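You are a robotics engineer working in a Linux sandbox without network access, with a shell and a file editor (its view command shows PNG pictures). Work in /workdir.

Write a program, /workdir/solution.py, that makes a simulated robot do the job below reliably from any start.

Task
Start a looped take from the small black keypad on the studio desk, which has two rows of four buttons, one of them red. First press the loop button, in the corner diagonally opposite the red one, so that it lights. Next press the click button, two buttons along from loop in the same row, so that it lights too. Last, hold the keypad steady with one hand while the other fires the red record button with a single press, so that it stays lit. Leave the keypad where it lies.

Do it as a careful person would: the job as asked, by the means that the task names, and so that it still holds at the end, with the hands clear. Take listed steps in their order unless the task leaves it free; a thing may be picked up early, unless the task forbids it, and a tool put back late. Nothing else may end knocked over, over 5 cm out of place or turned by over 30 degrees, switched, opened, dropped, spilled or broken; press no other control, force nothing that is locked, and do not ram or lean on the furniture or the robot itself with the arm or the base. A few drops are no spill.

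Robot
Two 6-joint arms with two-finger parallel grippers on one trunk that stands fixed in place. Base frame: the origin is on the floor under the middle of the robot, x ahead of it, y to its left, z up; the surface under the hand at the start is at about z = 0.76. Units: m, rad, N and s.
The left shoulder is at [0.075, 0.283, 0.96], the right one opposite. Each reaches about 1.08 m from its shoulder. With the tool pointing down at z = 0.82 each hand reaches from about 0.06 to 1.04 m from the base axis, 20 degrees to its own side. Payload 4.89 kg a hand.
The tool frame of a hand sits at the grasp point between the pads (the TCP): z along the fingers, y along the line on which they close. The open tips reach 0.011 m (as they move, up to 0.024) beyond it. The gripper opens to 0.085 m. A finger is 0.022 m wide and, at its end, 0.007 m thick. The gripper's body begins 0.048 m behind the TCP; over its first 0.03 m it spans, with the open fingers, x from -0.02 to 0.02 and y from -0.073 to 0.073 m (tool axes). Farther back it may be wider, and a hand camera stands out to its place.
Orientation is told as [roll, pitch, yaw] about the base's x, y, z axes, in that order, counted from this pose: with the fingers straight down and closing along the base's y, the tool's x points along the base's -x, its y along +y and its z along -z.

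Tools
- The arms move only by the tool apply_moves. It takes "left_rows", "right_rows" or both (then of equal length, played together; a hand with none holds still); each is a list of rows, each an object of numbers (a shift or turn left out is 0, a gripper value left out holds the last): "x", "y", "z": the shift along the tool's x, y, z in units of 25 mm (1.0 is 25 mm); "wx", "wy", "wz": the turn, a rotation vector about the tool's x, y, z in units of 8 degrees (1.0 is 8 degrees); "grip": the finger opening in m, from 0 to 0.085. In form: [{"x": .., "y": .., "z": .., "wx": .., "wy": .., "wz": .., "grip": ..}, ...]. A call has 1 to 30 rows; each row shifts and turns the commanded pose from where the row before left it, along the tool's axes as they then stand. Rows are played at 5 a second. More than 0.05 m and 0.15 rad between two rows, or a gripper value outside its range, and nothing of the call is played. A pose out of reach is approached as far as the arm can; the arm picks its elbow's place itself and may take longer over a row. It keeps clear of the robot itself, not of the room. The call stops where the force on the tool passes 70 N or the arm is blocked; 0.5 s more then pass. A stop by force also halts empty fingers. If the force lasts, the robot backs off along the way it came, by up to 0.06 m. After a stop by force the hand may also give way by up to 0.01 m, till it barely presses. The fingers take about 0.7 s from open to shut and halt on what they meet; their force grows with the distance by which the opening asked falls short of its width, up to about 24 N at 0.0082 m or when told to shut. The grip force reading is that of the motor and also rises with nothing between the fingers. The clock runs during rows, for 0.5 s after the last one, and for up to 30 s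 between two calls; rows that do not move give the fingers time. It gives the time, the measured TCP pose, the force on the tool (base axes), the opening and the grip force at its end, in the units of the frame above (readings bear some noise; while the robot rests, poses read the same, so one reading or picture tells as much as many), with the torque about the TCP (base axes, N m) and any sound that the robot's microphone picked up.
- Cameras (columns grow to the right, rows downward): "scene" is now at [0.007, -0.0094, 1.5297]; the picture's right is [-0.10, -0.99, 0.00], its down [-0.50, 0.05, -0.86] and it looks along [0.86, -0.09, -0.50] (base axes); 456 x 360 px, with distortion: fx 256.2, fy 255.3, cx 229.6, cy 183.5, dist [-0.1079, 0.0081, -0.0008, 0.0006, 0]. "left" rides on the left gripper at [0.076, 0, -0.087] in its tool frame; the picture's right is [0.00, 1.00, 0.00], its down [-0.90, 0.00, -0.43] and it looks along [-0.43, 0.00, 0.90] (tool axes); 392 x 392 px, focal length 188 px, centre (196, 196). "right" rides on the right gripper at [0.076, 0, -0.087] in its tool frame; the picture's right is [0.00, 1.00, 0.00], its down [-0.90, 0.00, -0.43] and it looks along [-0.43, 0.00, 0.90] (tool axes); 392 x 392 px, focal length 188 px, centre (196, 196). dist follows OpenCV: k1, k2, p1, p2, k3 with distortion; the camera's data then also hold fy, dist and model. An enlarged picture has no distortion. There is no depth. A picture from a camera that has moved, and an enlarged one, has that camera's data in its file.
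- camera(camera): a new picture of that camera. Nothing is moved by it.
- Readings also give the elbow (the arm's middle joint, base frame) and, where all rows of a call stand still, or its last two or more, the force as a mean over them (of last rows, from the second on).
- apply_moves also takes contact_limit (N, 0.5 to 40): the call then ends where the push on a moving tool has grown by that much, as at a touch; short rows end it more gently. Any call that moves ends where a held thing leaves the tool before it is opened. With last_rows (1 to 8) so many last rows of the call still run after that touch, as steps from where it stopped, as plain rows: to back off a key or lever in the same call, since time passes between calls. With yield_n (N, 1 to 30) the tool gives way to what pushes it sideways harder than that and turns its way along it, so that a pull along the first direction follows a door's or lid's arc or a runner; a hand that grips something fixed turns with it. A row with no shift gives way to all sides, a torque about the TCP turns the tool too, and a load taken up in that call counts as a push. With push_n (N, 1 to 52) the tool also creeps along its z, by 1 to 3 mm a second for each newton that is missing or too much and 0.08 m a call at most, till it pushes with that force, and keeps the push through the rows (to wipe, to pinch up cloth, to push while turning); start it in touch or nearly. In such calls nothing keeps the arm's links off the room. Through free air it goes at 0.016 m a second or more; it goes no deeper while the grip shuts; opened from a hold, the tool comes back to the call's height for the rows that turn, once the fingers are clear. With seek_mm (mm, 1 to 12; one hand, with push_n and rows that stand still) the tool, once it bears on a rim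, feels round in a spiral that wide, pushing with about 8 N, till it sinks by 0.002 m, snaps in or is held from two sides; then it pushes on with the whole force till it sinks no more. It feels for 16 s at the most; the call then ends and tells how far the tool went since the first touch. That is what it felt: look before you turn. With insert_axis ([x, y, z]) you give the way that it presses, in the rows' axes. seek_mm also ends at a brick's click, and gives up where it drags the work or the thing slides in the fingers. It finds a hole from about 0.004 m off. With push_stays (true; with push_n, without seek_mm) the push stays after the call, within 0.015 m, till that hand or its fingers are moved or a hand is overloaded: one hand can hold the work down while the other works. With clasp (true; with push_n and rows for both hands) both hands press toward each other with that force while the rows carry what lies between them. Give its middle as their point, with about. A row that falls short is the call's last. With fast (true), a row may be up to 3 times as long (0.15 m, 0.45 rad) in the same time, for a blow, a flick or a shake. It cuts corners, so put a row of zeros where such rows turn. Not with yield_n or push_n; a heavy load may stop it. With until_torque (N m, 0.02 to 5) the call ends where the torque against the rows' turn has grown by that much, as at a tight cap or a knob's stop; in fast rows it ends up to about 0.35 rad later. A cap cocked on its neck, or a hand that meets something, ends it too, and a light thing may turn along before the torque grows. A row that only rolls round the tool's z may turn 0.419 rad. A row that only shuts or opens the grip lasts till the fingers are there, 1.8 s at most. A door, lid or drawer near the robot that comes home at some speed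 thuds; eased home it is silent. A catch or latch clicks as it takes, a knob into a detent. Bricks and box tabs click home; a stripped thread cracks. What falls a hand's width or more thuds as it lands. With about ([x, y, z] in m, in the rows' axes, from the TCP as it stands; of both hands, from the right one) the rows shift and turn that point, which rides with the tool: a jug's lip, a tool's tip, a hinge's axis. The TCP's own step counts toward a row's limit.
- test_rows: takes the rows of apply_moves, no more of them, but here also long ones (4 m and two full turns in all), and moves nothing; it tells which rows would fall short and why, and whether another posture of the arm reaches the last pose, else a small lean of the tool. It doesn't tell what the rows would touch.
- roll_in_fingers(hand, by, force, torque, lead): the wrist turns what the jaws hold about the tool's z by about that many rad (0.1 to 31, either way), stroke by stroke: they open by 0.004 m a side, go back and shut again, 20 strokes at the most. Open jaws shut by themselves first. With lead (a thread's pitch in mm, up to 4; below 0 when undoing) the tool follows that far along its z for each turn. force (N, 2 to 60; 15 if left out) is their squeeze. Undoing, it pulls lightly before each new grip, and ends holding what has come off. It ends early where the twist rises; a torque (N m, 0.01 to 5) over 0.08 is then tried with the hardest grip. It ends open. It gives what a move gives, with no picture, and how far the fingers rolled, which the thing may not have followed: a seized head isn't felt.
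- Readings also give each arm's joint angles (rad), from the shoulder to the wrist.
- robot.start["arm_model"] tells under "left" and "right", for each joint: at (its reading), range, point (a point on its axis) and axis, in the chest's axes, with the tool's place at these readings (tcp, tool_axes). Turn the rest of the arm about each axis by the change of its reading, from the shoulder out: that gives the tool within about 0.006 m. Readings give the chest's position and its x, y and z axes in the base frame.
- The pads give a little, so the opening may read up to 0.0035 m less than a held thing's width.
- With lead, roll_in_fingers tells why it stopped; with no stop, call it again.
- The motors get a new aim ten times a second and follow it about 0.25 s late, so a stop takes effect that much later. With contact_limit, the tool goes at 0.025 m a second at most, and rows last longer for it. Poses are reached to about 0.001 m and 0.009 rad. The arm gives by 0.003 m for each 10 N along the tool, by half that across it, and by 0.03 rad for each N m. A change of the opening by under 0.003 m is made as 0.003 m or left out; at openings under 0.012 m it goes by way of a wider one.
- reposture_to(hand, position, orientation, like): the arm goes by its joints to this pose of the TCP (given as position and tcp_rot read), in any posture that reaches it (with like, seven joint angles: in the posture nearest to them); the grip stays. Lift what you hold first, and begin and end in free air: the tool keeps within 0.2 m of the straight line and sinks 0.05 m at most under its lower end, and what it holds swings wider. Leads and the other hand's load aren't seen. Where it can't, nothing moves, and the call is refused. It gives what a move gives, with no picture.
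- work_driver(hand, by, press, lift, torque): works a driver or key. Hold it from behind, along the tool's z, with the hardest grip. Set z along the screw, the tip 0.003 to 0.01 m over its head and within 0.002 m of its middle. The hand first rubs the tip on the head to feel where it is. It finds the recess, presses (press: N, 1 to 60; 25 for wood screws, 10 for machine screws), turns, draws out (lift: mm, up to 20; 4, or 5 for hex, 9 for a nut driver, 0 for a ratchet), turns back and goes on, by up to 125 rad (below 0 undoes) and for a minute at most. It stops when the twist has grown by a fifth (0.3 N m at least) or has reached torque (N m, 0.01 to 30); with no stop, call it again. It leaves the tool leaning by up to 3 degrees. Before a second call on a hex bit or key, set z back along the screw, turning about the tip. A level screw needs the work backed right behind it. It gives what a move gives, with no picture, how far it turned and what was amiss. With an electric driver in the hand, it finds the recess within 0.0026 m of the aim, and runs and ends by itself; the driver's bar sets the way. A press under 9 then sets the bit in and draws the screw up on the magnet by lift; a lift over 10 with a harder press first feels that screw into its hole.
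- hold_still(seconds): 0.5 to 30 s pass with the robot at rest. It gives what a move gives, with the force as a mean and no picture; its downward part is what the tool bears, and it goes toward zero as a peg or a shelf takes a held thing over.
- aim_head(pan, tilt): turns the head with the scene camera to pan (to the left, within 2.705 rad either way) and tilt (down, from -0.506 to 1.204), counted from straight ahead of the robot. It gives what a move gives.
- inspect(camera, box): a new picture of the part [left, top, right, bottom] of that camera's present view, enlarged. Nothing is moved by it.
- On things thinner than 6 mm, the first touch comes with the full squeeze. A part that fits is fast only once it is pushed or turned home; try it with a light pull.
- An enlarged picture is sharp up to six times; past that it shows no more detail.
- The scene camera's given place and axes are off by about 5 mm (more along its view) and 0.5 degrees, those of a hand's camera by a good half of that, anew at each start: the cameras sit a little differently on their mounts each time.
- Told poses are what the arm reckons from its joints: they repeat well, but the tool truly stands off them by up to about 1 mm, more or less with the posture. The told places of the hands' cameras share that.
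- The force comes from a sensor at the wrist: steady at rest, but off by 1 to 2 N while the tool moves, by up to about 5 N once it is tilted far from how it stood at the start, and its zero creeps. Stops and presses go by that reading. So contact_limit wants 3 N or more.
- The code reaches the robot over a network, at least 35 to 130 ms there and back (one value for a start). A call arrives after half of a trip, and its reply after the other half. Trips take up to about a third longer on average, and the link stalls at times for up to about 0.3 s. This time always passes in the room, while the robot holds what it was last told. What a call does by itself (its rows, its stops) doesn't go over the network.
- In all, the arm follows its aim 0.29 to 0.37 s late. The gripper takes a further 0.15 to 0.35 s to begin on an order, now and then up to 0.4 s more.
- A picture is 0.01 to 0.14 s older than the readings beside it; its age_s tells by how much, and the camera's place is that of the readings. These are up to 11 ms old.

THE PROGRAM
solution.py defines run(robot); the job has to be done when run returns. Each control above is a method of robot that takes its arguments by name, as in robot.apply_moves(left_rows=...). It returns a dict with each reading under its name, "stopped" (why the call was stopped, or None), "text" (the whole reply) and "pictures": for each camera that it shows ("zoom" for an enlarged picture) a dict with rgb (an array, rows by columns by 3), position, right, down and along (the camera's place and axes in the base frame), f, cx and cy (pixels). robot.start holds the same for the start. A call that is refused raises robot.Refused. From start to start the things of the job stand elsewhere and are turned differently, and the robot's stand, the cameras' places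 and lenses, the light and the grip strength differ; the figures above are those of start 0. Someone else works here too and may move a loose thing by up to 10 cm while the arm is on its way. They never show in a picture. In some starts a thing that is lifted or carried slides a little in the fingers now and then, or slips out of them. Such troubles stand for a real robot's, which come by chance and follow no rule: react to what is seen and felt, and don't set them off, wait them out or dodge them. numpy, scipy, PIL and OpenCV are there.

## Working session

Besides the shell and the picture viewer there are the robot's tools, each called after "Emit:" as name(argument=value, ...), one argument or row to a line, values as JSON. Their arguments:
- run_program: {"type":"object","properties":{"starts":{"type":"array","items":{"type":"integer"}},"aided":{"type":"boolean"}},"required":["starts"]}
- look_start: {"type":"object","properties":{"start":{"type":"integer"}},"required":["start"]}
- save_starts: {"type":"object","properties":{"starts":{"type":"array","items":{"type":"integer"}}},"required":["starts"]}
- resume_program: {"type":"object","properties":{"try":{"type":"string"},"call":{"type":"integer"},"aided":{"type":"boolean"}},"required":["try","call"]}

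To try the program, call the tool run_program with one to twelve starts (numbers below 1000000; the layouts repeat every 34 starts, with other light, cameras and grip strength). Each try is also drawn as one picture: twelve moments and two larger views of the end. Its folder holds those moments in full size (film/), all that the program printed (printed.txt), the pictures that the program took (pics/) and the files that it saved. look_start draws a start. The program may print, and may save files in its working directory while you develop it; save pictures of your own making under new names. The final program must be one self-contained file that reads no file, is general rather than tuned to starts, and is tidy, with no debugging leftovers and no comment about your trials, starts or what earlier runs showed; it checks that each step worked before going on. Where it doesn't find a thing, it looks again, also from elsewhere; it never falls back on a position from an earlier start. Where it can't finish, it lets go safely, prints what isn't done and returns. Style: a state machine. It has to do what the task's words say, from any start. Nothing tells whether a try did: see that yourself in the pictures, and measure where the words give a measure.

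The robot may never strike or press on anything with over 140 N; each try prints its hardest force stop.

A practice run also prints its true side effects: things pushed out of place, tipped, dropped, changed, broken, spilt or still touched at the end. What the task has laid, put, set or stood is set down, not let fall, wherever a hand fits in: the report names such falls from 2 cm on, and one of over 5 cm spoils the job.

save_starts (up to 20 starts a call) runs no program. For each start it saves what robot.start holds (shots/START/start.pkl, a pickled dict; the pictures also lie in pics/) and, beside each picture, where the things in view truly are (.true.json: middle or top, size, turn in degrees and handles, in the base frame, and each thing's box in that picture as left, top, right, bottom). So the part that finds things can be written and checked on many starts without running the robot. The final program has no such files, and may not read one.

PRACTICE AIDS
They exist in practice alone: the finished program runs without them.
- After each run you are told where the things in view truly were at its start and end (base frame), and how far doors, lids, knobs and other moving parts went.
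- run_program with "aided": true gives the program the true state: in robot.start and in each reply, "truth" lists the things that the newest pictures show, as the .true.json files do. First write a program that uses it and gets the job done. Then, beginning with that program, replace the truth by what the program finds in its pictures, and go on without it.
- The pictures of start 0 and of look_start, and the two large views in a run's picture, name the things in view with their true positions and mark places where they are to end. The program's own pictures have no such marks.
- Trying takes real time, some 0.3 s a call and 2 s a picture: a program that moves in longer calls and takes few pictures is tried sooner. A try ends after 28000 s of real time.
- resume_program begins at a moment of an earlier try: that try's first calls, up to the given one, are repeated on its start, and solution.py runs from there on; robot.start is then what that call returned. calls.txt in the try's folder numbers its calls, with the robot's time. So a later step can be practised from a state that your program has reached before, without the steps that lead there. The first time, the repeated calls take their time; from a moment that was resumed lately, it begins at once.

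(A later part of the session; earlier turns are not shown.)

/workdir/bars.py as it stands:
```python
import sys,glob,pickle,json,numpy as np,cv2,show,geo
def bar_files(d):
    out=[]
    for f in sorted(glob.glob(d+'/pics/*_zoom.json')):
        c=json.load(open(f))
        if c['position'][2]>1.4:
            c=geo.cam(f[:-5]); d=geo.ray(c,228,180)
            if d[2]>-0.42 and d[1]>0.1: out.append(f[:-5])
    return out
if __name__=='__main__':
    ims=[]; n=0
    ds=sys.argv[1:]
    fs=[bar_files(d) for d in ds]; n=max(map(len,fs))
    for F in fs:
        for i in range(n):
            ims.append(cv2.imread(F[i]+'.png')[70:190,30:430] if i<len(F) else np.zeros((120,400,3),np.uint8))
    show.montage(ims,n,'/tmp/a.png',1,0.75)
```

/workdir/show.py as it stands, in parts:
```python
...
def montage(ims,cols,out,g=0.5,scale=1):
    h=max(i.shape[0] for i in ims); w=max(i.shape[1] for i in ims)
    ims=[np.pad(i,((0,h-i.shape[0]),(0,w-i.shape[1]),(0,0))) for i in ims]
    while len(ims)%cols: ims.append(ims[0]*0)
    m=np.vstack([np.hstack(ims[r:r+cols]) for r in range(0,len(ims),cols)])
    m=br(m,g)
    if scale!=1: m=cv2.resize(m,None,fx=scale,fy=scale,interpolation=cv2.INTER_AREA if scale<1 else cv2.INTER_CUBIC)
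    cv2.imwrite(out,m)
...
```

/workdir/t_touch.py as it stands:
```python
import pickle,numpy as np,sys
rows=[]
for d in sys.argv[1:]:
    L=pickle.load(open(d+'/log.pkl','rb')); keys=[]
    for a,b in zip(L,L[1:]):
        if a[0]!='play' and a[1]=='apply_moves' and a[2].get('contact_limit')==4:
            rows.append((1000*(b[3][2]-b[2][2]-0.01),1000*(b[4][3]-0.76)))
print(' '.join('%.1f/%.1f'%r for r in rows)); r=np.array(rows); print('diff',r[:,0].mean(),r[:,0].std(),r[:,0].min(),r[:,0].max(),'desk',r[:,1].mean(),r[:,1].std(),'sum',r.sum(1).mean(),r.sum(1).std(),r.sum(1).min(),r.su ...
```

Emit:
run_program(
  starts=[347,346],
  aided=true,
)

```text
start 347: the program ran to its end; ended at 272 s after 122 calls; force stops 0; side effects: none; picture: runs/018_start347/film.png
truly, at the start (base frame, m): transport keypad middle [0.977, -0.004, 0.774], turned 36.0 degrees; keyboard arrow right key middle [0.813, 0.315, 0.77], slid to -0.0 (shut 0.0, open 0.002); keyboard arrow down key middle [0.813, 0.339, 0.77], slid to -0.0 (shut 0.0, open 0.002); keyboard arrow left key middle [0.814, 0.363, 0.77], slid to -0.0 (shut 0.0, open 0.002); keyboard number pad 0 key middle [0.836, 0.29, 0.77], slid to -0.0 (shut 0.0, open 0.002); keyboard arrow up key middle [0.837, 0.338, 0.77], slid to -0.0 (shut 0.0, open 0.002); keyboard number pad point key middle [0.835, 0.266, 0.77], slid to -0.0 (shut 0.0, open 0.002); undo key middle [0.814, 0.411, 0.77], slid to -0.0 (shut 0.0, open 0.002); keyboard number pad plus key middle [0.835, 0.242, 0.77], slid to -0.0 (shut 0.0, open 0.002); keyboard number pad 1 key middle [0.859, 0.29, 0.77], slid to -0.0 (shut 0.0, open 0.002); keyboard number pad 2 key middle [0.859, 0.266, 0.77], slid to -0.0 (shut 0.0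, open 0.002); keyboard star key middle [0.838, 0.41, 0.77], slid to -0.0 (shut 0.0, open 0.002); save key middle [0.861, 0.362, 0.77], slid to -0.0 (shut 0.0, open 0.002); keyboard number pad 3 key middle [0.858, 0.242, 0.77], slid to -0.0 (shut 0.0, open 0.002); keyboard question mark key middle [0.838, 0.434, 0.77], slid to -0.0 (shut 0.0, open 0.002); keyboard number pad 4 key middle [0.882, 0.289, 0.77], slid to -0.0 (shut 0.0, open 0.002)
truly, at the end (base frame, m): transport loop button middle [0.955, -0.041, 0.781], slid to -0.0 (shut 0.0, open 0.003); transport click button middle [0.998, -0.011, 0.781], slid to -0.0 (shut 0.0, open 0.003); transport keypad middle [0.977, -0.004, 0.774], turned 36.0 degrees; undo key middle [0.814, 0.411, 0.77], slid to -0.0 (shut 0.0, open 0.002); computer keyboard middle [0.862, 0.445, 0.764], turned -91.0 degrees; computer mouse middle [0.805, 0.105, 0.773], turned -125.0 degrees
truly, parts that move: keyboard arrow right key slides from 0 (shut) to 2 (open) mm: -0 at the start, -0 to -0 on the way, -0 at the end; keyboard arrow down key slides from 0 (shut) to 2 (open) mm: -0 at the start, -0 to -0 on the way, -0 at the end; keyboard arrow left key slides from 0 (shut) to 2 (open) mm: -0 at the start, -0 to -0 on the way, -0 at the end; keyboard number pad 0 key slides from 0 (shut) to 2 (open) mm: -0 at the start, -0 to -0 on the way, -0 at the end; keyboard arrow up key slides from 0 (shut) to 2 (open) mm: -0 at the start, -0 to -0 on the way, -0 at the end; keyboard number pad point key slides from 0 (shut) to 2 (open) mm: -0 at the start, -0 to -0 on the way, -0 at the end; undo key slides from 0 (shut) to 2 (open) mm: -0 at the start, -0 to -0 on the way, -0 at the end; keyboard number pad plus key slides from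 0 (shut) to 2 (open) mm: -0 at the start, -0 to -0 on the way, -0 at the end
case {'deaf': 1, 'at': {('switch_on', 1): None, ('steady', 1): 0.015}}
  !! shove ('switch_on', 1) [ 0.0249  0.0221 -0.1946]
  !! switch_on Lost the keypad has moved
  !! switch_on Stuck the loop button did not click
  !! switch_on Stuck the click button did not click
  !! shove ('steady', 1) [ 0.0028  0.0147 -0.0004]
  !! steady Lost the keypad has moved
  !! record Stuck the record button did not click
The looped take is running.

start 346: the program ran to its end; ended at 279 s after 123 calls; force stops 0; side effects: none; picture: runs/018_start346/film.png
truly, at the start (base frame, m): transport click button middle [0.968, 0.098, 0.781], slid to -0.0 (shut 0.0, open 0.003); transport keypad middle [0.985, 0.085, 0.774], turned -165.0 degrees; transport record button middle [0.952, 0.057, 0.787], slid to -0.0 (shut 0.0, open 0.003); keyboard arrow right key middle [0.813, 0.415, 0.77], slid to -0.0 (shut 0.0, open 0.002); keyboard arrow down key middle [0.813, 0.439, 0.77], slid to -0.0 (shut 0.0, open 0.002); keyboard number pad 0 key middle [0.836, 0.39, 0.77], slid to -0.0 (shut 0.0, open 0.002); keyboard number pad point key middle [0.835, 0.366, 0.77], slid to -0.0 (shut 0.0, open 0.002); keyboard arrow left key middle [0.814, 0.463, 0.77], slid to -0.0 (shut 0.0, open 0.002); keyboard number pad plus key middle [0.835, 0.342, 0.77], slid to -0.0 (shut 0.0, open 0.002); keyboard arrow up key middle [0.837, 0.438, 0.77], slid to -0.0 (shut 0.0, open 0.002); keyboard number pad 1 key middle [0.859, 0.39, 0.77], slid to -0.0 (shut 0.0, open 0.002); keyboard number pad 2 key middle [0.859, 0.366, 0.77], slid to -0.0 (shut 0.0, open 0.002); keyboard number pad 3 key middle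 [0.858, 0.342, 0.77], slid to -0.0 (shut 0.0, open 0.002); undo key middle [0.814, 0.511, 0.77], slid to -0.0 (shut 0.0, open 0.002); save key middle [0.861, 0.462, 0.77], slid to -0.0 (shut 0.0, open 0.002); keyboard number pad 4 key middle [0.882, 0.389, 0.77], slid to -0.0 (shut 0.0, open 0.002)
truly, at the end (base frame, m): transport loop button middle [1.019, 0.111, 0.781], slid to -0.0 (shut 0.0, open 0.003); transport click button middle [0.968, 0.098, 0.781], slid to -0.0 (shut 0.0, open 0.003); transport keypad middle [0.985, 0.085, 0.774], turned -165.0 degrees; transport record button middle [0.952, 0.057, 0.787], slid to -0.0 (shut 0.0, open 0.003); computer mouse middle [0.805, 0.205, 0.773], turned -125.0 degrees; computer keyboard middle [0.862, 0.545, 0.764], turned -91.0 degrees
truly, parts that move: transport click button slides from 0 (shut) to 3 (open) mm: -0 at the start, -0 to -0 on the way, -0 at the end; transport record button slides from 0 (shut) to 3 (open) mm: -0 at the start, -0 to -0 on the way, -0 at the end; keyboard arrow right key slides from 0 (shut) to 2 (open) mm: -0 at the start, -0 to -0 on the way, -0 at the end; keyboard arrow down key slides from 0 (shut) to 2 (open) mm: -0 at the start, -0 to -0 on the way, -0 at the end; keyboard number pad 0 key slides from 0 (shut) to 2 (open) mm: -0 at the start, -0 to -0 on the way, -0 at the end; keyboard number pad point key slides from 0 (shut) to 2 (open) mm: -0 at the start, -0 to -0 on the way, -0 at the end; keyboard arrow left key slides from 0 (shut) to 2 (open) mm: -0 at the start, -0 to -0 on the way, -0 at the end; keyboard number pad plus key slides from 0 (shut) to 2 (open) mm: -0 at the start, -0 to -0 on the way, -0 at the end
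case {'deaf': 1, 'at': {('switch_on', 1): None, ('steady', 1): 0.015}}
  !! shove ('switch_on', 1) [ 0.0609  0.0634 -0.2745]
  !! switch_on Lost the keypad has moved
  !! switch_on Stuck the loop button did not click
  !! switch_on Stuck the click button did not click
  !! shove ('steady', 1) [ 0.0017 -0.0149  0.0629]
  !! steady Lost the keypad has moved
  !! record Stuck the record button did not click
The looped take is running.
```

```bash
cd /workdir; python3 t_touch.py runs/017_* runs/018_*; for d in runs/017_* runs/018_*; do echo $d; grep -E 'sight (left|right)' $d/dev.txt | sed 's/.*doubt//' | tr -s ' ' | tr '\n' ';' | sed 's/ERR//g'; echo; grep -c ' click \[' $d/dev.txt; done
cat > endbar.py <<'E'
import sys,cv2,numpy as np,show
from bars import bar_files
ims=[]
for d in sys.argv[1:]:
    im=cv2.imread(bar_files(d)[-1]+'.png')[110:250].copy()
    cv2.putText(im,d.split('/')[-1],(4,14),0,0.5,(0,255,255),1); ims.append(im)
show.montage(ims,min(3,len(ims)),'/tmp/a.png',1)
E
python3 endbar.py runs/017_* runs/018_*
```

```text
1.7/-0.2 -0.2/-0.3 -0.1/-0.6 0.2/0.2
diff 0.3996609590651099 0.7665680430879379 -0.18568768862536023 1.7103983959334632 desk -0.23502412997511435 0.2723782532246369 sum 0.16463682908999555 0.8451153911793041 -0.6708343968892996 1.4780348257653706
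runs/017_start342
 0.0027  [ 2.8 -3.5 -0.4]; 0.0007  [-0.3 -0.1 -0.4]; 0.0010  [-0.4 0. -0.4]; 0.0009  [-0.3 -0. -0.5]; 0.0010  [ 0.1 -0.4 0.5]; 0.0027  [-2.7 -2. 0.4]; 0.0007  [-0.1 0.1 0.3]; 0.0007  [-0.1 0.1 0.4]; 0.0008  [-0.1 0.2 0.3]; 0.0009  [ 4. -2.8 0.7]; 0.0010  [ 4. -2.8 0.7]; 0.0010  [0.5 0.7 0.1]; 0.0009  [-0.5 0.4 0.1];
3
runs/017_start365
 0.0027  [-0.2 0.9 0.5]; 0.0007  [-0.5 0.4 0.5]; 0.0010  [-0.4 0.4 0.4]; 0.0009  [-0.4 0.5 0.3]; 0.0010  [0.1 0.4 0.3]; 0.0027  [0.6 0.6 0.4]; 0.0007  [0.1 0.1 0.4]; 0.0007  [0.1 0.2 0.3]; 0.0008  [-0. 0.1 0.5]; 0.0028  [1.9 2.2 0.4]; 0.0027  [-0.3 0.8 0.4]; 0.0007  [-0.8 0.3 0.3]; 0.0008  [-0.6 0.4 0.4]; 0.0009  [-0.4 0.3 0.4]; 0.0008  [-0.5 0.5 0.2]; 0.0008  [-0.5 0.5 0.2];
3
runs/018_start346
 0.0027  [ 6. -3.3 0.1]; 0.0007  [-0.3 0.7 0.2]; 0.0007  [ 60.6 64. -15.6]; 0.0027  [ 5.9 -3.4 0.1]; 0.0007  [-0.3 0.5 0.2]; 0.0007  [-0.3 0.4 0.2]; 0.0007  [-0.4 0.4 0.1]; 0.0027  [ 5.9 -3.3 0.1]; 0.0007  [-0.1 0.5 0.2]; 0.0007  [-0. 0.6 0.2]; 0.0007  [-0. 0.7 0.2]; 0.0027  [ 5.9 -3.3 0.1]; 0.0007  [-0.2 0.3 0.1]; 0.0011  [0.1 0.9 0.2]; 0.0027  [ 6.1 -3. 0.1]; 0.0007  [-0.4 0.5 0.1]; 0.0007  [-0.1 0.7 0.1]; 0.0008  [-0. 0.7 0.2]; 0.0009  [0.2 0.5 0.2]; 0.0010  [0.3 0.4 0.2]; 0.0027  [ 6.4 -3.4 0. ]; 0.0007  [-0.1 0.1 0.1];
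3
runs/018_start347
 0.0027  [-4.5 -1.3 -0.1]; 0.0007  [-2.4 -0.2 -0. ]; 0.0010  [-2.6 0. -0.1]; 0.0027  [-4.3 -1.4 -0.1]; 0.0007  [-2.3 0. -0. ]; 0.0007  [-2.4 -0.1 -0.2]; 0.0008  [-2.4 -0.1 -0.2]; 0.0027  [-4.2 -1.5 -0.1]; 0.0007  [-2.3 -0.2 -0.1]; 0.0007  [-2.4 -0.2 -0.1]; 0.0008  [-2.3 -0.3 0.1]; 0.0027  [-0.9 0.2 -0.7]; 0.0007  [-0.9 0.5 -0.5]; 0.0013  [-0.8 0.5 -0.6]; 0.0027  [-1. -0. -0.6]; 0.0008  [-0.9 0.3 -0.5]; 0.0009  [-1. 0.3 -0.5]; 0.0009  [-1. 0.3 -0.5]; 0.0010  [-1.3 0.2 -0.2]; 0.0011  [-1.3 0.2 -0.2]; 0.0027  [-0.9 0.2 -0.7]; 0.0008  [-0.8 0.5 -0.6];
3
```

View /tmp/a.png

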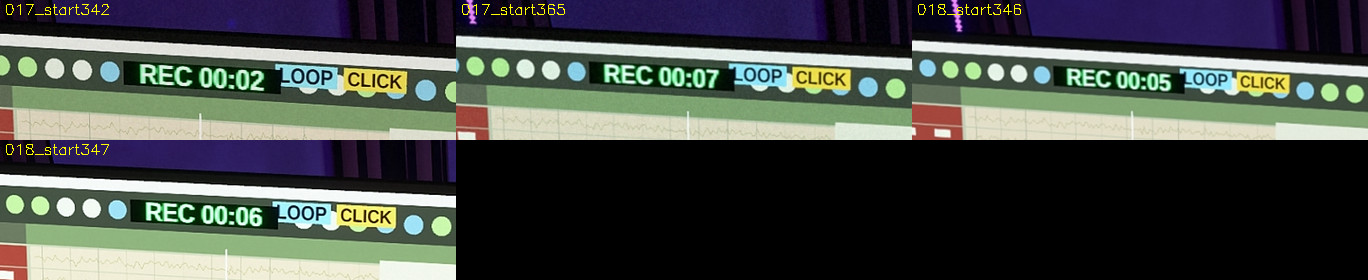

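```bash
cd /workdir && cat build.sh && sh build.sh final && wc -l solution.py && cat solution.py | sed -n 1,420p
```

```text
cd /workdir
cat src/a_head.py src/b_vision.py src/c_plan.py src/d_job.py > sol.py
if [ "$1" = dev ]; then cat sol.py src/z_dev.py > solution.py; fi
if [ "$1" = inject ]; then (cat sol.py src/z_dev.py; echo "CASES = $2"; cat src/z_inject.py) > solution.py; fi
if [ "$1" = final ]; then cp sol.py solution.py; fi
1019 solution.py
"""Start a looped take from the transport keypad.

The head camera finds the keypad, the monitor and the rack console. The hand cameras then
measure the keypad from several sides. Shut fingers press loop and click; last, one hand
bears down on the bare case while the other presses record once. Every press is checked by
its click and by the status bar on the monitor.
"""
from collections import namedtuple

import cv2
import numpy as np
from scipy.spatial.transform import Rotation

HANDS = ("left", "right")
CAMERAS = ("scene",) + HANDS
UP = np.array([0.0, 0.0, 1.0])
FINGERS_DOWN = np.diag([-1.0, 1.0, -1.0])
DESK_Z = 0.76

# The keypad, in the plane of its key tops: x along the rows, y up the slope.
KEYS = np.array([[x, y, 0.0] for y in (-0.018, 0.018) for x in (-0.039, -0.013, 0.013, 0.039)])
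KEY_INDEX = {"loop": 0, "click": 2, "record": 7}
RED = KEY_INDEX["record"]
KEY_HALF = np.array([0.00875, 0.0075])
LABEL_OFFSET = np.array([0.0, -0.0115])
LABEL_HALF = np.array([0.012, 0.0025])
KEY_RISE = 0.004
KEY_TRAVEL = 0.003
CASE_HALF = np.array([0.058, 0.045])
KEYS_HEIGHT = 0.025
KEYS_SLOPE = np.radians(10)

# The shut hand in tool axes: corners of the pads' end, points on the fingers, and balls
# (x, y, z, radius) round the whole of it, the two round the pads first.
PAD_END = np.array([[x, y, 0.024] for x in (-0.011, 0.011) for y in (-0.007, 0.007)])
FINGER_POINTS = np.array(
    [[x, y, z] for x in (-0.011, 0, 0.011) for y in (-0.007, 0, 0.007) if x or y
     for z in (0.024, 0.018, 0.011, 0.003)]
    + [[x, y, z] for x in (-0.007, 0.007) for y in (-0.0125, 0.0125) for z in (0.016, 0.008, 0)])
HAND_BALLS = np.array(
    [[0, 0, 0.012, 0.014], [0, 0, -0.007, 0.015], [0, 0, -0.06, 0.023],
     [-0.041, 0, -0.095, 0.018], [-0.041, 0, -0.113, 0.018],
     [0.081, 0, -0.1, 0.021], [0.052, 0, -0.118, 0.012]]
    + [[0, side * y, z, r] for side in (-1, 1) for y, z, r in (
        (0.016, -0.03, 0.016), (0.035, -0.047, 0.018), (0.049, -0.063, 0.018), (0.023, -0.085, 0.025))]
    + [[0, 0, z, 0.041] for z in (-0.128, -0.165, -0.2, -0.235, -0.265)])
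RADII = np.r_[HAND_BALLS[:, 3], np.full(9, 0.046)]

RANDOM = np.random.default_rng(0)
TOO_TIGHT = 20.0
BLOCKED = 100.0
HOVER_HEIGHT = 0.055
POISED_HEIGHT = 0.014
DESCENT = np.r_[0.01, 0.0075, np.linspace(0.005, -0.01, 16)]
PRESS_FORCE = 6.0
HOLD_FORCE = 8.0
SURE_WITHIN = 0.0015
MOST_SETBACKS = 8
HEAD_POSES = ((0.15, 0.6), (0.35, 0.5), (-0.05, 0.7))


class Lost(Exception):
    """The keypad is not where it was last seen."""


class Stuck(Exception):
    """A move could not be planned or did not arrive."""


def unit(vectors):
    return vectors / np.linalg.norm(vectors, axis=-1, keepdims=True)


def dot(first, second):
    return np.sum(first * second, axis=-1)


def wrap(angle):
    return (angle + np.pi) % (2 * np.pi) - np.pi


def level_direction(angle):
    return np.stack([np.cos(angle), np.sin(angle), np.zeros_like(angle)], axis=-1)


def box_distance(points, half):
    """Signed distance of points from a box about the origin."""
    beyond = np.abs(points) - half
    return np.linalg.norm(np.maximum(beyond, 0), axis=-1) + np.minimum(beyond.max(axis=-1), 0)


def scatter(low, high, count):
    return RANDOM.uniform(low, high, (count, len(low)))


def shortlist(cost, low, high, count, kept=300):
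    """The cheapest of many random choices between bounds, and their costs."""
    choices = scatter(low, high, count)
    costs = cost(choices)
    best = np.argsort(costs)[:kept]
    return choices[best], costs[best]


def search(cost, low, high, rounds=14, parents=70, spreads=(0.15, 0.01), pool=None):
    """Evolutionary search for the least cost between bounds; gives that cost and its argument."""
    pool = scatter(low, high, 40 * parents) if pool is None else pool
    for spread in np.geomspace(*spreads, rounds):
        best = pool[np.argsort(cost(pool))[:parents]]
        children = np.repeat(best, 8, axis=0)
        children += RANDOM.normal(size=children.shape) * spread * np.subtract(high, low)
        pool = np.concatenate([best, np.clip(children, low, high)])
    costs = cost(pool)
    return costs.min(), pool[costs.argmin()]


# ---------------------------------------------------------------- pictures

class View:
    """A picture with its camera's geometry."""

    def __init__(self, picture):
        self.rgb = np.asarray(picture["rgb"], np.float32)
        self.position = np.array(picture["position"], float)
        self.axes = np.array([picture["right"], picture["down"], picture["along"]], float)
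        self.focal = np.array([picture["f"], picture.get("fy", picture["f"])], float)
        self.centre = np.array([picture["cx"], picture["cy"]], float) - 0.5
        self.radial = np.array(picture.get("dist", (0, 0)), float)[:2]

    def project(self, points):
        local = (points - self.position) @ self.axes.T
        flat = local[..., :2] / np.maximum(local[..., 2:], 1e-3)
        square = dot(flat, flat)[..., None]
        return flat * (1 + self.radial[0] * square + self.radial[1] * square ** 2) * self.focal + self.centre

    def on_plane(self, pixel, origin, normal=UP):
        """Where the ray of a pixel of an enlarged picture meets a plane."""
        ray = np.r_[(pixel - self.centre) / self.focal, 1] @ self.axes
        return self.position + ray * ((origin - self.position) @ normal) / (ray @ normal)

    def rectify(self, origin, across, down, half, cell):
        """The picture as painted on a plane, with origin at the middle of the result."""
        columns, rows = (np.arange(-round(h / cell), round(h / cell) + 1) * cell for h in half)
        pixels = self.project(origin + columns[None, :, None] * across + rows[:, None, None] * down)
        step = np.linalg.norm(self.project(origin + cell * across) - self.project(origin))
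        smooth = cv2.GaussianBlur(self.rgb, (0, 0), np.clip(0.4 * step, 0.3, 4))
        return cv2.remap(smooth, np.clip(pixels, -9, 9999).astype(np.float32), None, cv2.INTER_LINEAR)


class Keypad:
    """The keypad lying at (x, y), turned by yaw, on a desk of the given height."""

    def __init__(self, x, y, yaw, desk=DESK_Z):
        self.place = np.array([x, y, yaw, desk])
        self.origin = np.array([x, y, desk + KEYS_HEIGHT])
        self.axes = Rotation.from_euler("ZX", [yaw, KEYS_SLOPE]).as_matrix()
        self.normal = self.axes[:, 2]
        self.keys = self.point(KEYS)

    def point(self, local):
        return self.origin + local @ self.axes.T

    def distance(self, other):
        return np.linalg.norm(self.keys - other.keys, axis=1).max()


def guess_keypads(view, centre, half, count=5, cell=0.002):
    """The likeliest places for two rows of four light spots, a corner one being red."""
    origin = np.r_[centre[:2], DESK_Z + KEYS_HEIGHT]
    flat = view.rectify(origin, np.eye(3)[0], np.eye(3)[1], (half, half), cell)
    radius = np.hypot(*np.mgrid[-8:9, -8:9]) * cell
    disc, ring = (radius < 0.0055).astype(np.float32), (abs(radius - 0.0135) < 0.002).astype(np.float32)
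    inner, outer = (cv2.filter2D(flat, -1, kernel / kernel.sum()) for kernel in (disc, ring))
    spots = np.clip((inner - outer) / (inner + outer + 6), -0.1, 0.3)
    redness = np.clip((inner[..., 0] - inner[..., 1]) / (inner[..., 0] + inner[..., 1] + 6), 0, 0.4)
    pad, size = 32, len(flat)
    grey = np.pad(spots[..., 1], pad)
    red = np.pad(spots[..., 0] + redness * (spots[..., 0] > 0.1), pad)
    sight = origin - view.position
    yaws = np.radians(np.arange(0, 360, 5))
    scores = np.zeros((len(yaws), size, size), np.float32)
    for score, yaw in zip(scores, yaws):
        offsets = Keypad(*origin[:2], yaw).keys - origin
        shifts = pad + np.round((offsets - offsets[:, 2:] * sight / sight[2]) / cell).astype(int)
        for index, (column, row, _) in enumerate(shifts):
            score += (red if index == RED else grey)[row:row + size, column:column + size]
    guesses = []
    for _ in range(count):
        turn, row, column = np.unravel_index(scores.argmax(), scores.shape)
        guesses.append(Keypad(*(origin[:2] + (np.array([column, row]) - size // 2) * cell), yaws[turn]))
        scores[abs(wrap(yaws - yaws[turn])) < 0.4, max(row - 5, 0):row + 6, max(column - 5, 0):column + 6] = 0
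    return guesses


def match_keys(view, keypad, slack, cell=0.0005):
    """Outlines of key tops near where this keypad has them, as {key: place on its plane}."""
    steps = np.arange(-24, 25) * cell
    grid = np.stack(np.meshgrid(steps, steps), axis=-1)
    outline = box_distance(grid, KEY_HALF - 0.0015) - 0.0015
    top = np.clip(0.5 - outline / (2 * cell), 0, 1).astype(np.float32)
    found, redness = {}, {}
    for index, key in enumerate(keypad.keys):
        eye = (view.position - key) @ keypad.axes
        flank = np.min([box_distance(grid - depth * eye[:2] / eye[2], KEY_HALF)
                        for depth in np.linspace(0.001, KEY_RISE, 4)], axis=0)
        label = box_distance(grid - KEY_RISE * eye[:2] / eye[2] - LABEL_OFFSET, LABEL_HALF)
        telling = (outline < 0.003) & ((flank > 0) & (label > 0) | (outline < -cell))
        patch = view.rectify(key, keypad.axes[:, 0], keypad.axes[:, 1], [steps[-1] + slack] * 2, cell)
        plain = patch[..., 0] if index == RED else patch[..., 0] + 2 * patch[..., 1]
        fit = cv2.matchTemplate(plain, top, cv2.TM_CCOEFF_NORMED, mask=telling.astype(np.float32))
        fit = np.nan_to_num(fit, nan=0, posinf=0, neginf=0)
        row, column = np.unravel_index(fit.argmax(), fit.shape)
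        if fit[row, column] < 0.72 or min(row, column) == 0 or max(row, column) == len(fit) - 1:
            continue
        peak = [at + (line[0] - line[2]) / min(2 * (line[0] - 2 * line[1] + line[2]), -1e-9)
                for at, line in ((column, fit[row, column - 1:column + 2]), (row, fit[row - 1:row + 2, column]))]
        colour = patch[row:row + len(top), column:column + len(top)][outline < -0.002].mean(axis=0) + 2
        found[index] = KEYS[index, :2] + (np.array(peak) - len(fit) // 2) * cell
        redness[index] = np.log(colour[0] / colour[1])
    greys = [value for index, value in redness.items() if index != RED]
    neutral = np.median(greys) if len(greys) > 2 else 0.0
    return {index: place for index, place in found.items()
            if (redness[index] > neutral + 0.55) == (index == RED)}


def settle_keypad(view, keypad):
    """Shift and turn a guess onto the keys that the picture shows; gives it and those keys."""
    seen = {}
    for slack in (0.007, 0.004):
        found = match_keys(view, keypad, slack)
        while len(found) >= 2:
            model = KEYS[list(found), :2] @ [1, 1j]
            places = np.array(list(found.values())) @ [1, 1j]
            turn = np.angle(np.vdot(model - model.mean(), places - places.mean()))
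            shift = places.mean() - model.mean() * np.exp(1j * turn)
            misses = abs(model * np.exp(1j * turn) + shift - places)
            if misses.max() < 0.0025:
                break
            del found[list(found)[misses.argmax()]]
        if len(found) < 2:
            return keypad, {}
        seen = {index: keypad.point(np.r_[place, 0]) for index, place in found.items()}
        x, y, _ = keypad.point(np.array([shift.real, shift.imag, 0]))
        keypad = Keypad(x, y, keypad.place[2] + turn)
    return keypad, seen


def find_keypad(view, centre, half, expected=None):
    """The keypad and its seen keys, or None. Where it is expected, a part of it will do."""
    best, most = None, 6
    if expected is not None:
        keypad, seen = settle_keypad(view, expected)
        if len(seen) == len(KEYS):
            return keypad, seen
        if seen:
            best, most = (keypad, seen), max(len(seen), 5)
    for guess in guess_keypads(view, centre, half):
        keypad, seen = settle_keypad(view, guess)
        if len(seen) > most and RED in seen:
            best, most = (keypad, seen), len(seen)
    return best


class Tracker:
    """Kalman filter over the keypad's place and the mounting errors of the three cameras."""

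    LOOSE = np.array([0.2, 0.2, 2.0])
    CREEP = np.array([0.0005, 0.0005, 0.007])

    def __init__(self):
        mounts = np.repeat([0.006, 0.009, 0.0025, 0.005, 0.0025, 0.005], 3)
        self.state = np.r_[0, 0, 0, DESK_Z, np.zeros(len(mounts))]
        self.covariance = np.diag(np.r_[self.LOOSE, 0.0007, mounts] ** 2)

    @property
    def keypad(self):
        return Keypad(*self.state[:4])

    @property
    def doubt(self):
        """The standard deviation of the keypad's place in its worst direction."""
        return np.sqrt(np.linalg.eigvalsh(self.covariance[:2, :2])[-1])

    def view(self, camera, picture):
        """A picture with what is known of its camera's mounting error taken out."""
        view = View(picture)
        view.told = view.position, view.axes
        view.position, view.axes = self._camera(self.state, camera, view)
        return view

    def update(self, camera, view, keypad, seen):
        """Take in a sighting; one that the old place can't explain starts a new place."""
        local = (np.array(list(seen.values())) - view.position) @ view.axes.T
        sighting = camera, view, list(seen), local
        self.covariance[:3, :3] += np.diag(self.CREEP ** 2)
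        state, covariance = self.state.copy(), self.covariance.copy()
        state[:3] = keypad.place[:3]
        covariance[:3], covariance[:, :3] = 0, 0
        covariance[:3, :3] = np.diag(self.LOOSE ** 2)
        moved = self._fuse(state, covariance, *sighting)
        stayed = self._fuse(self.state, self.covariance, *sighting)
        near = keypad.distance(self.keypad) < 0.04
        self.state, self.covariance, _ = stayed if near and stayed[2] < moved[2] + 10 else moved

    @staticmethod
    def _mount(camera):
        first = 4 + 6 * CAMERAS.index(camera)
        return slice(first, first + 6)

    def _camera(self, state, camera, view):
        error = state[self._mount(camera)]
        position, axes = view.told
        return position + error[:3] @ axes, Rotation.from_rotvec(error[3:]).as_matrix() @ axes

    def _fuse(self, prior, covariance, camera, view, keys, local):
        def predict(state):
            position, axes = self._camera(state, camera, view)
            points = (Keypad(*state[:4]).keys[keys] - position) @ axes.T
            return (points[:, :2] / points[:, 2:]).ravel()

        measured = (local[:, :2] / local[:, 2:]).ravel()
        per_key, per_picture = (0.0006, 0.0015) if camera == "scene" else (0.0004, 0.0007)
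        state = prior
        for _ in range(3):
            predicted = predict(state)
            slope = np.array([predict(state + step) - predicted for step in 1e-6 * np.eye(len(state))]).T / 1e-6
            wobble = per_picture * slope[:, self._mount(camera)][:, :3]
            spread = (slope @ covariance @ slope.T + wobble @ wobble.T
                      + np.eye(len(measured)) * (per_key / local[:, 2].mean()) ** 2)
            surprise = measured - predicted + slope @ (state - prior)
            gain = np.linalg.solve(spread, slope @ covariance).T
            state = prior + gain @ surprise
        after = covariance - gain @ spread @ gain.T
        return state, (after + after.T) / 2, surprise @ np.linalg.solve(spread, surprise)


class Face:
    """A rectangle of known size that leans back from a level lower edge.

    Its axes run from the lower left corner to the right, up the face and out of it.
    """

    def __init__(self, x, y, yaw):
        self.corner = np.array([x, y, DESK_Z + self.FOOT])
        self.axes = self.turned(np.array(yaw))

    @classmethod
    def turned(cls, yaws):
        angles = np.stack([yaws - np.pi / 2, np.full_like(yaws, cls.SLOPE)], axis=-1)
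        return Rotation.from_euler("ZX", angles).as_matrix()

    @classmethod
    def find(cls, view):
        """The face where its colour stands out most across its edges, or None."""
        colour = cls.colour(*cv2.split(cv2.GaussianBlur(view.rgb, (0, 0), 0.8)))
        sides = np.concatenate([np.linspace(first, last, 16, endpoint=False) for first, last in zip(
            ([0, 0], [1, 0], [1, 1], [0, 1]), ([1, 0], [1, 1], [0, 1], [0, 0]))])
        insets = np.array([0.004, 0.01, 0.025, 0.06, -0.004, -0.01, -0.025, -0.05])[:, None, None]
        samples = (insets + sides * (cls.SIZE - 2 * insets)).reshape(-1, 2)

        def cost(places):
            corners = np.c_[places[:, :2], np.full(len(places), DESK_Z + cls.FOOT)]
            pixels = view.project(corners[:, None] + samples @ cls.turned(places[:, 2]).transpose(0, 2, 1)[:, :2])
            values = cv2.remap(colour, np.clip(pixels, -9, 9999).astype(np.float32), None, cv2.INTER_LINEAR)
            inside, outside = np.split(values, 2, axis=1)
            return (outside - inside).mean(axis=1)

        least, place = search(cost, [0.5, -0.6, -0.8], [1.4, 1.3, 0.8], spreads=(0.15, 0.001))
        return cls(*place) if -least > cls.CONTRAST else None


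class Monitor(Face):
    """The monitor, by its lit screen."""

    SIZE = np.array([0.725, 0.408])
    FOOT = 0.058
    SLOPE = np.radians(71)
    CONTRAST = 0.35
    BAR = np.array([0.405, 0.383, 0.0])

    @staticmethod
    def colour(red, green, blue):
        return np.clip(green / np.percentile(green, 99), 0, 1)

    def distance(self, points):
        middle = np.r_[self.SIZE / 2 - [0, 0.012], -0.02]
        return box_distance((points - self.corner) @ self.axes - middle, np.r_[self.SIZE / 2 + [0.012, 0.024], 0.023])

    @property
    def bar(self):
        return self.corner + self.axes @ self.BAR

    def read_bar(self, view):
        """Which of loop, click and record the status bar shows, or None if it isn't legible.

        Lengths are in mm from the middle of the dark readout, which has a pale strip above it,
        a green one below, round icons to its left, and the blue and yellow badges to its right.
        """
        strip = view.rectify(self.bar, self.axes[:, 0], -self.axes[:, 1], (0.17, 0.05), 0.001)
        down, across = np.mgrid[-28:25, -110:61]
        icons = np.hypot((across + 87) % 23 - 11.5, down) < 8
        pattern = np.select(
            [down < -23, down < -14, down > 15, (abs(down) < 7) & (abs(across) < 53),
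             (abs(down) < 9) & (across > -65), icons], [0, 1, 0.6, 0.45, 0, 0.8], 0.22)
        fit = cv2.matchTemplate(strip[:, :-110, 1], pattern.astype(np.float32), cv2.TM_CCOEFF_NORMED)
        if fit.max() < 0.6:
            return None
        row, column = np.array(np.unravel_index(fit.argmax(), fit.shape)) + [28, 110]
        strip = strip / np.median(strip[row - 21:row - 16, column - 50:column + 50] + 1, axis=(0, 1))

        def blueness(middle):
            badge = strip[row - 9:row + 1, column + middle - 18:column + middle + 18].reshape(-1, 3)
            red, _, blue = badge[badge[:, 1] >= np.median(badge[:, 1])].mean(axis=0)
            return (blue - red) / (blue + red)

        ink = strip[row - 5:row + 6, column - 59:column + 59, 1].max(axis=0)
        lettering = np.ptp(np.flatnonzero(ink >= 0.6 * ink.max()))
        shown = {"loop": blueness(85) > 0.09, "click": blueness(140) < -0.25, "record": lettering < 105}
        return {name for name in shown if shown[name]}
```

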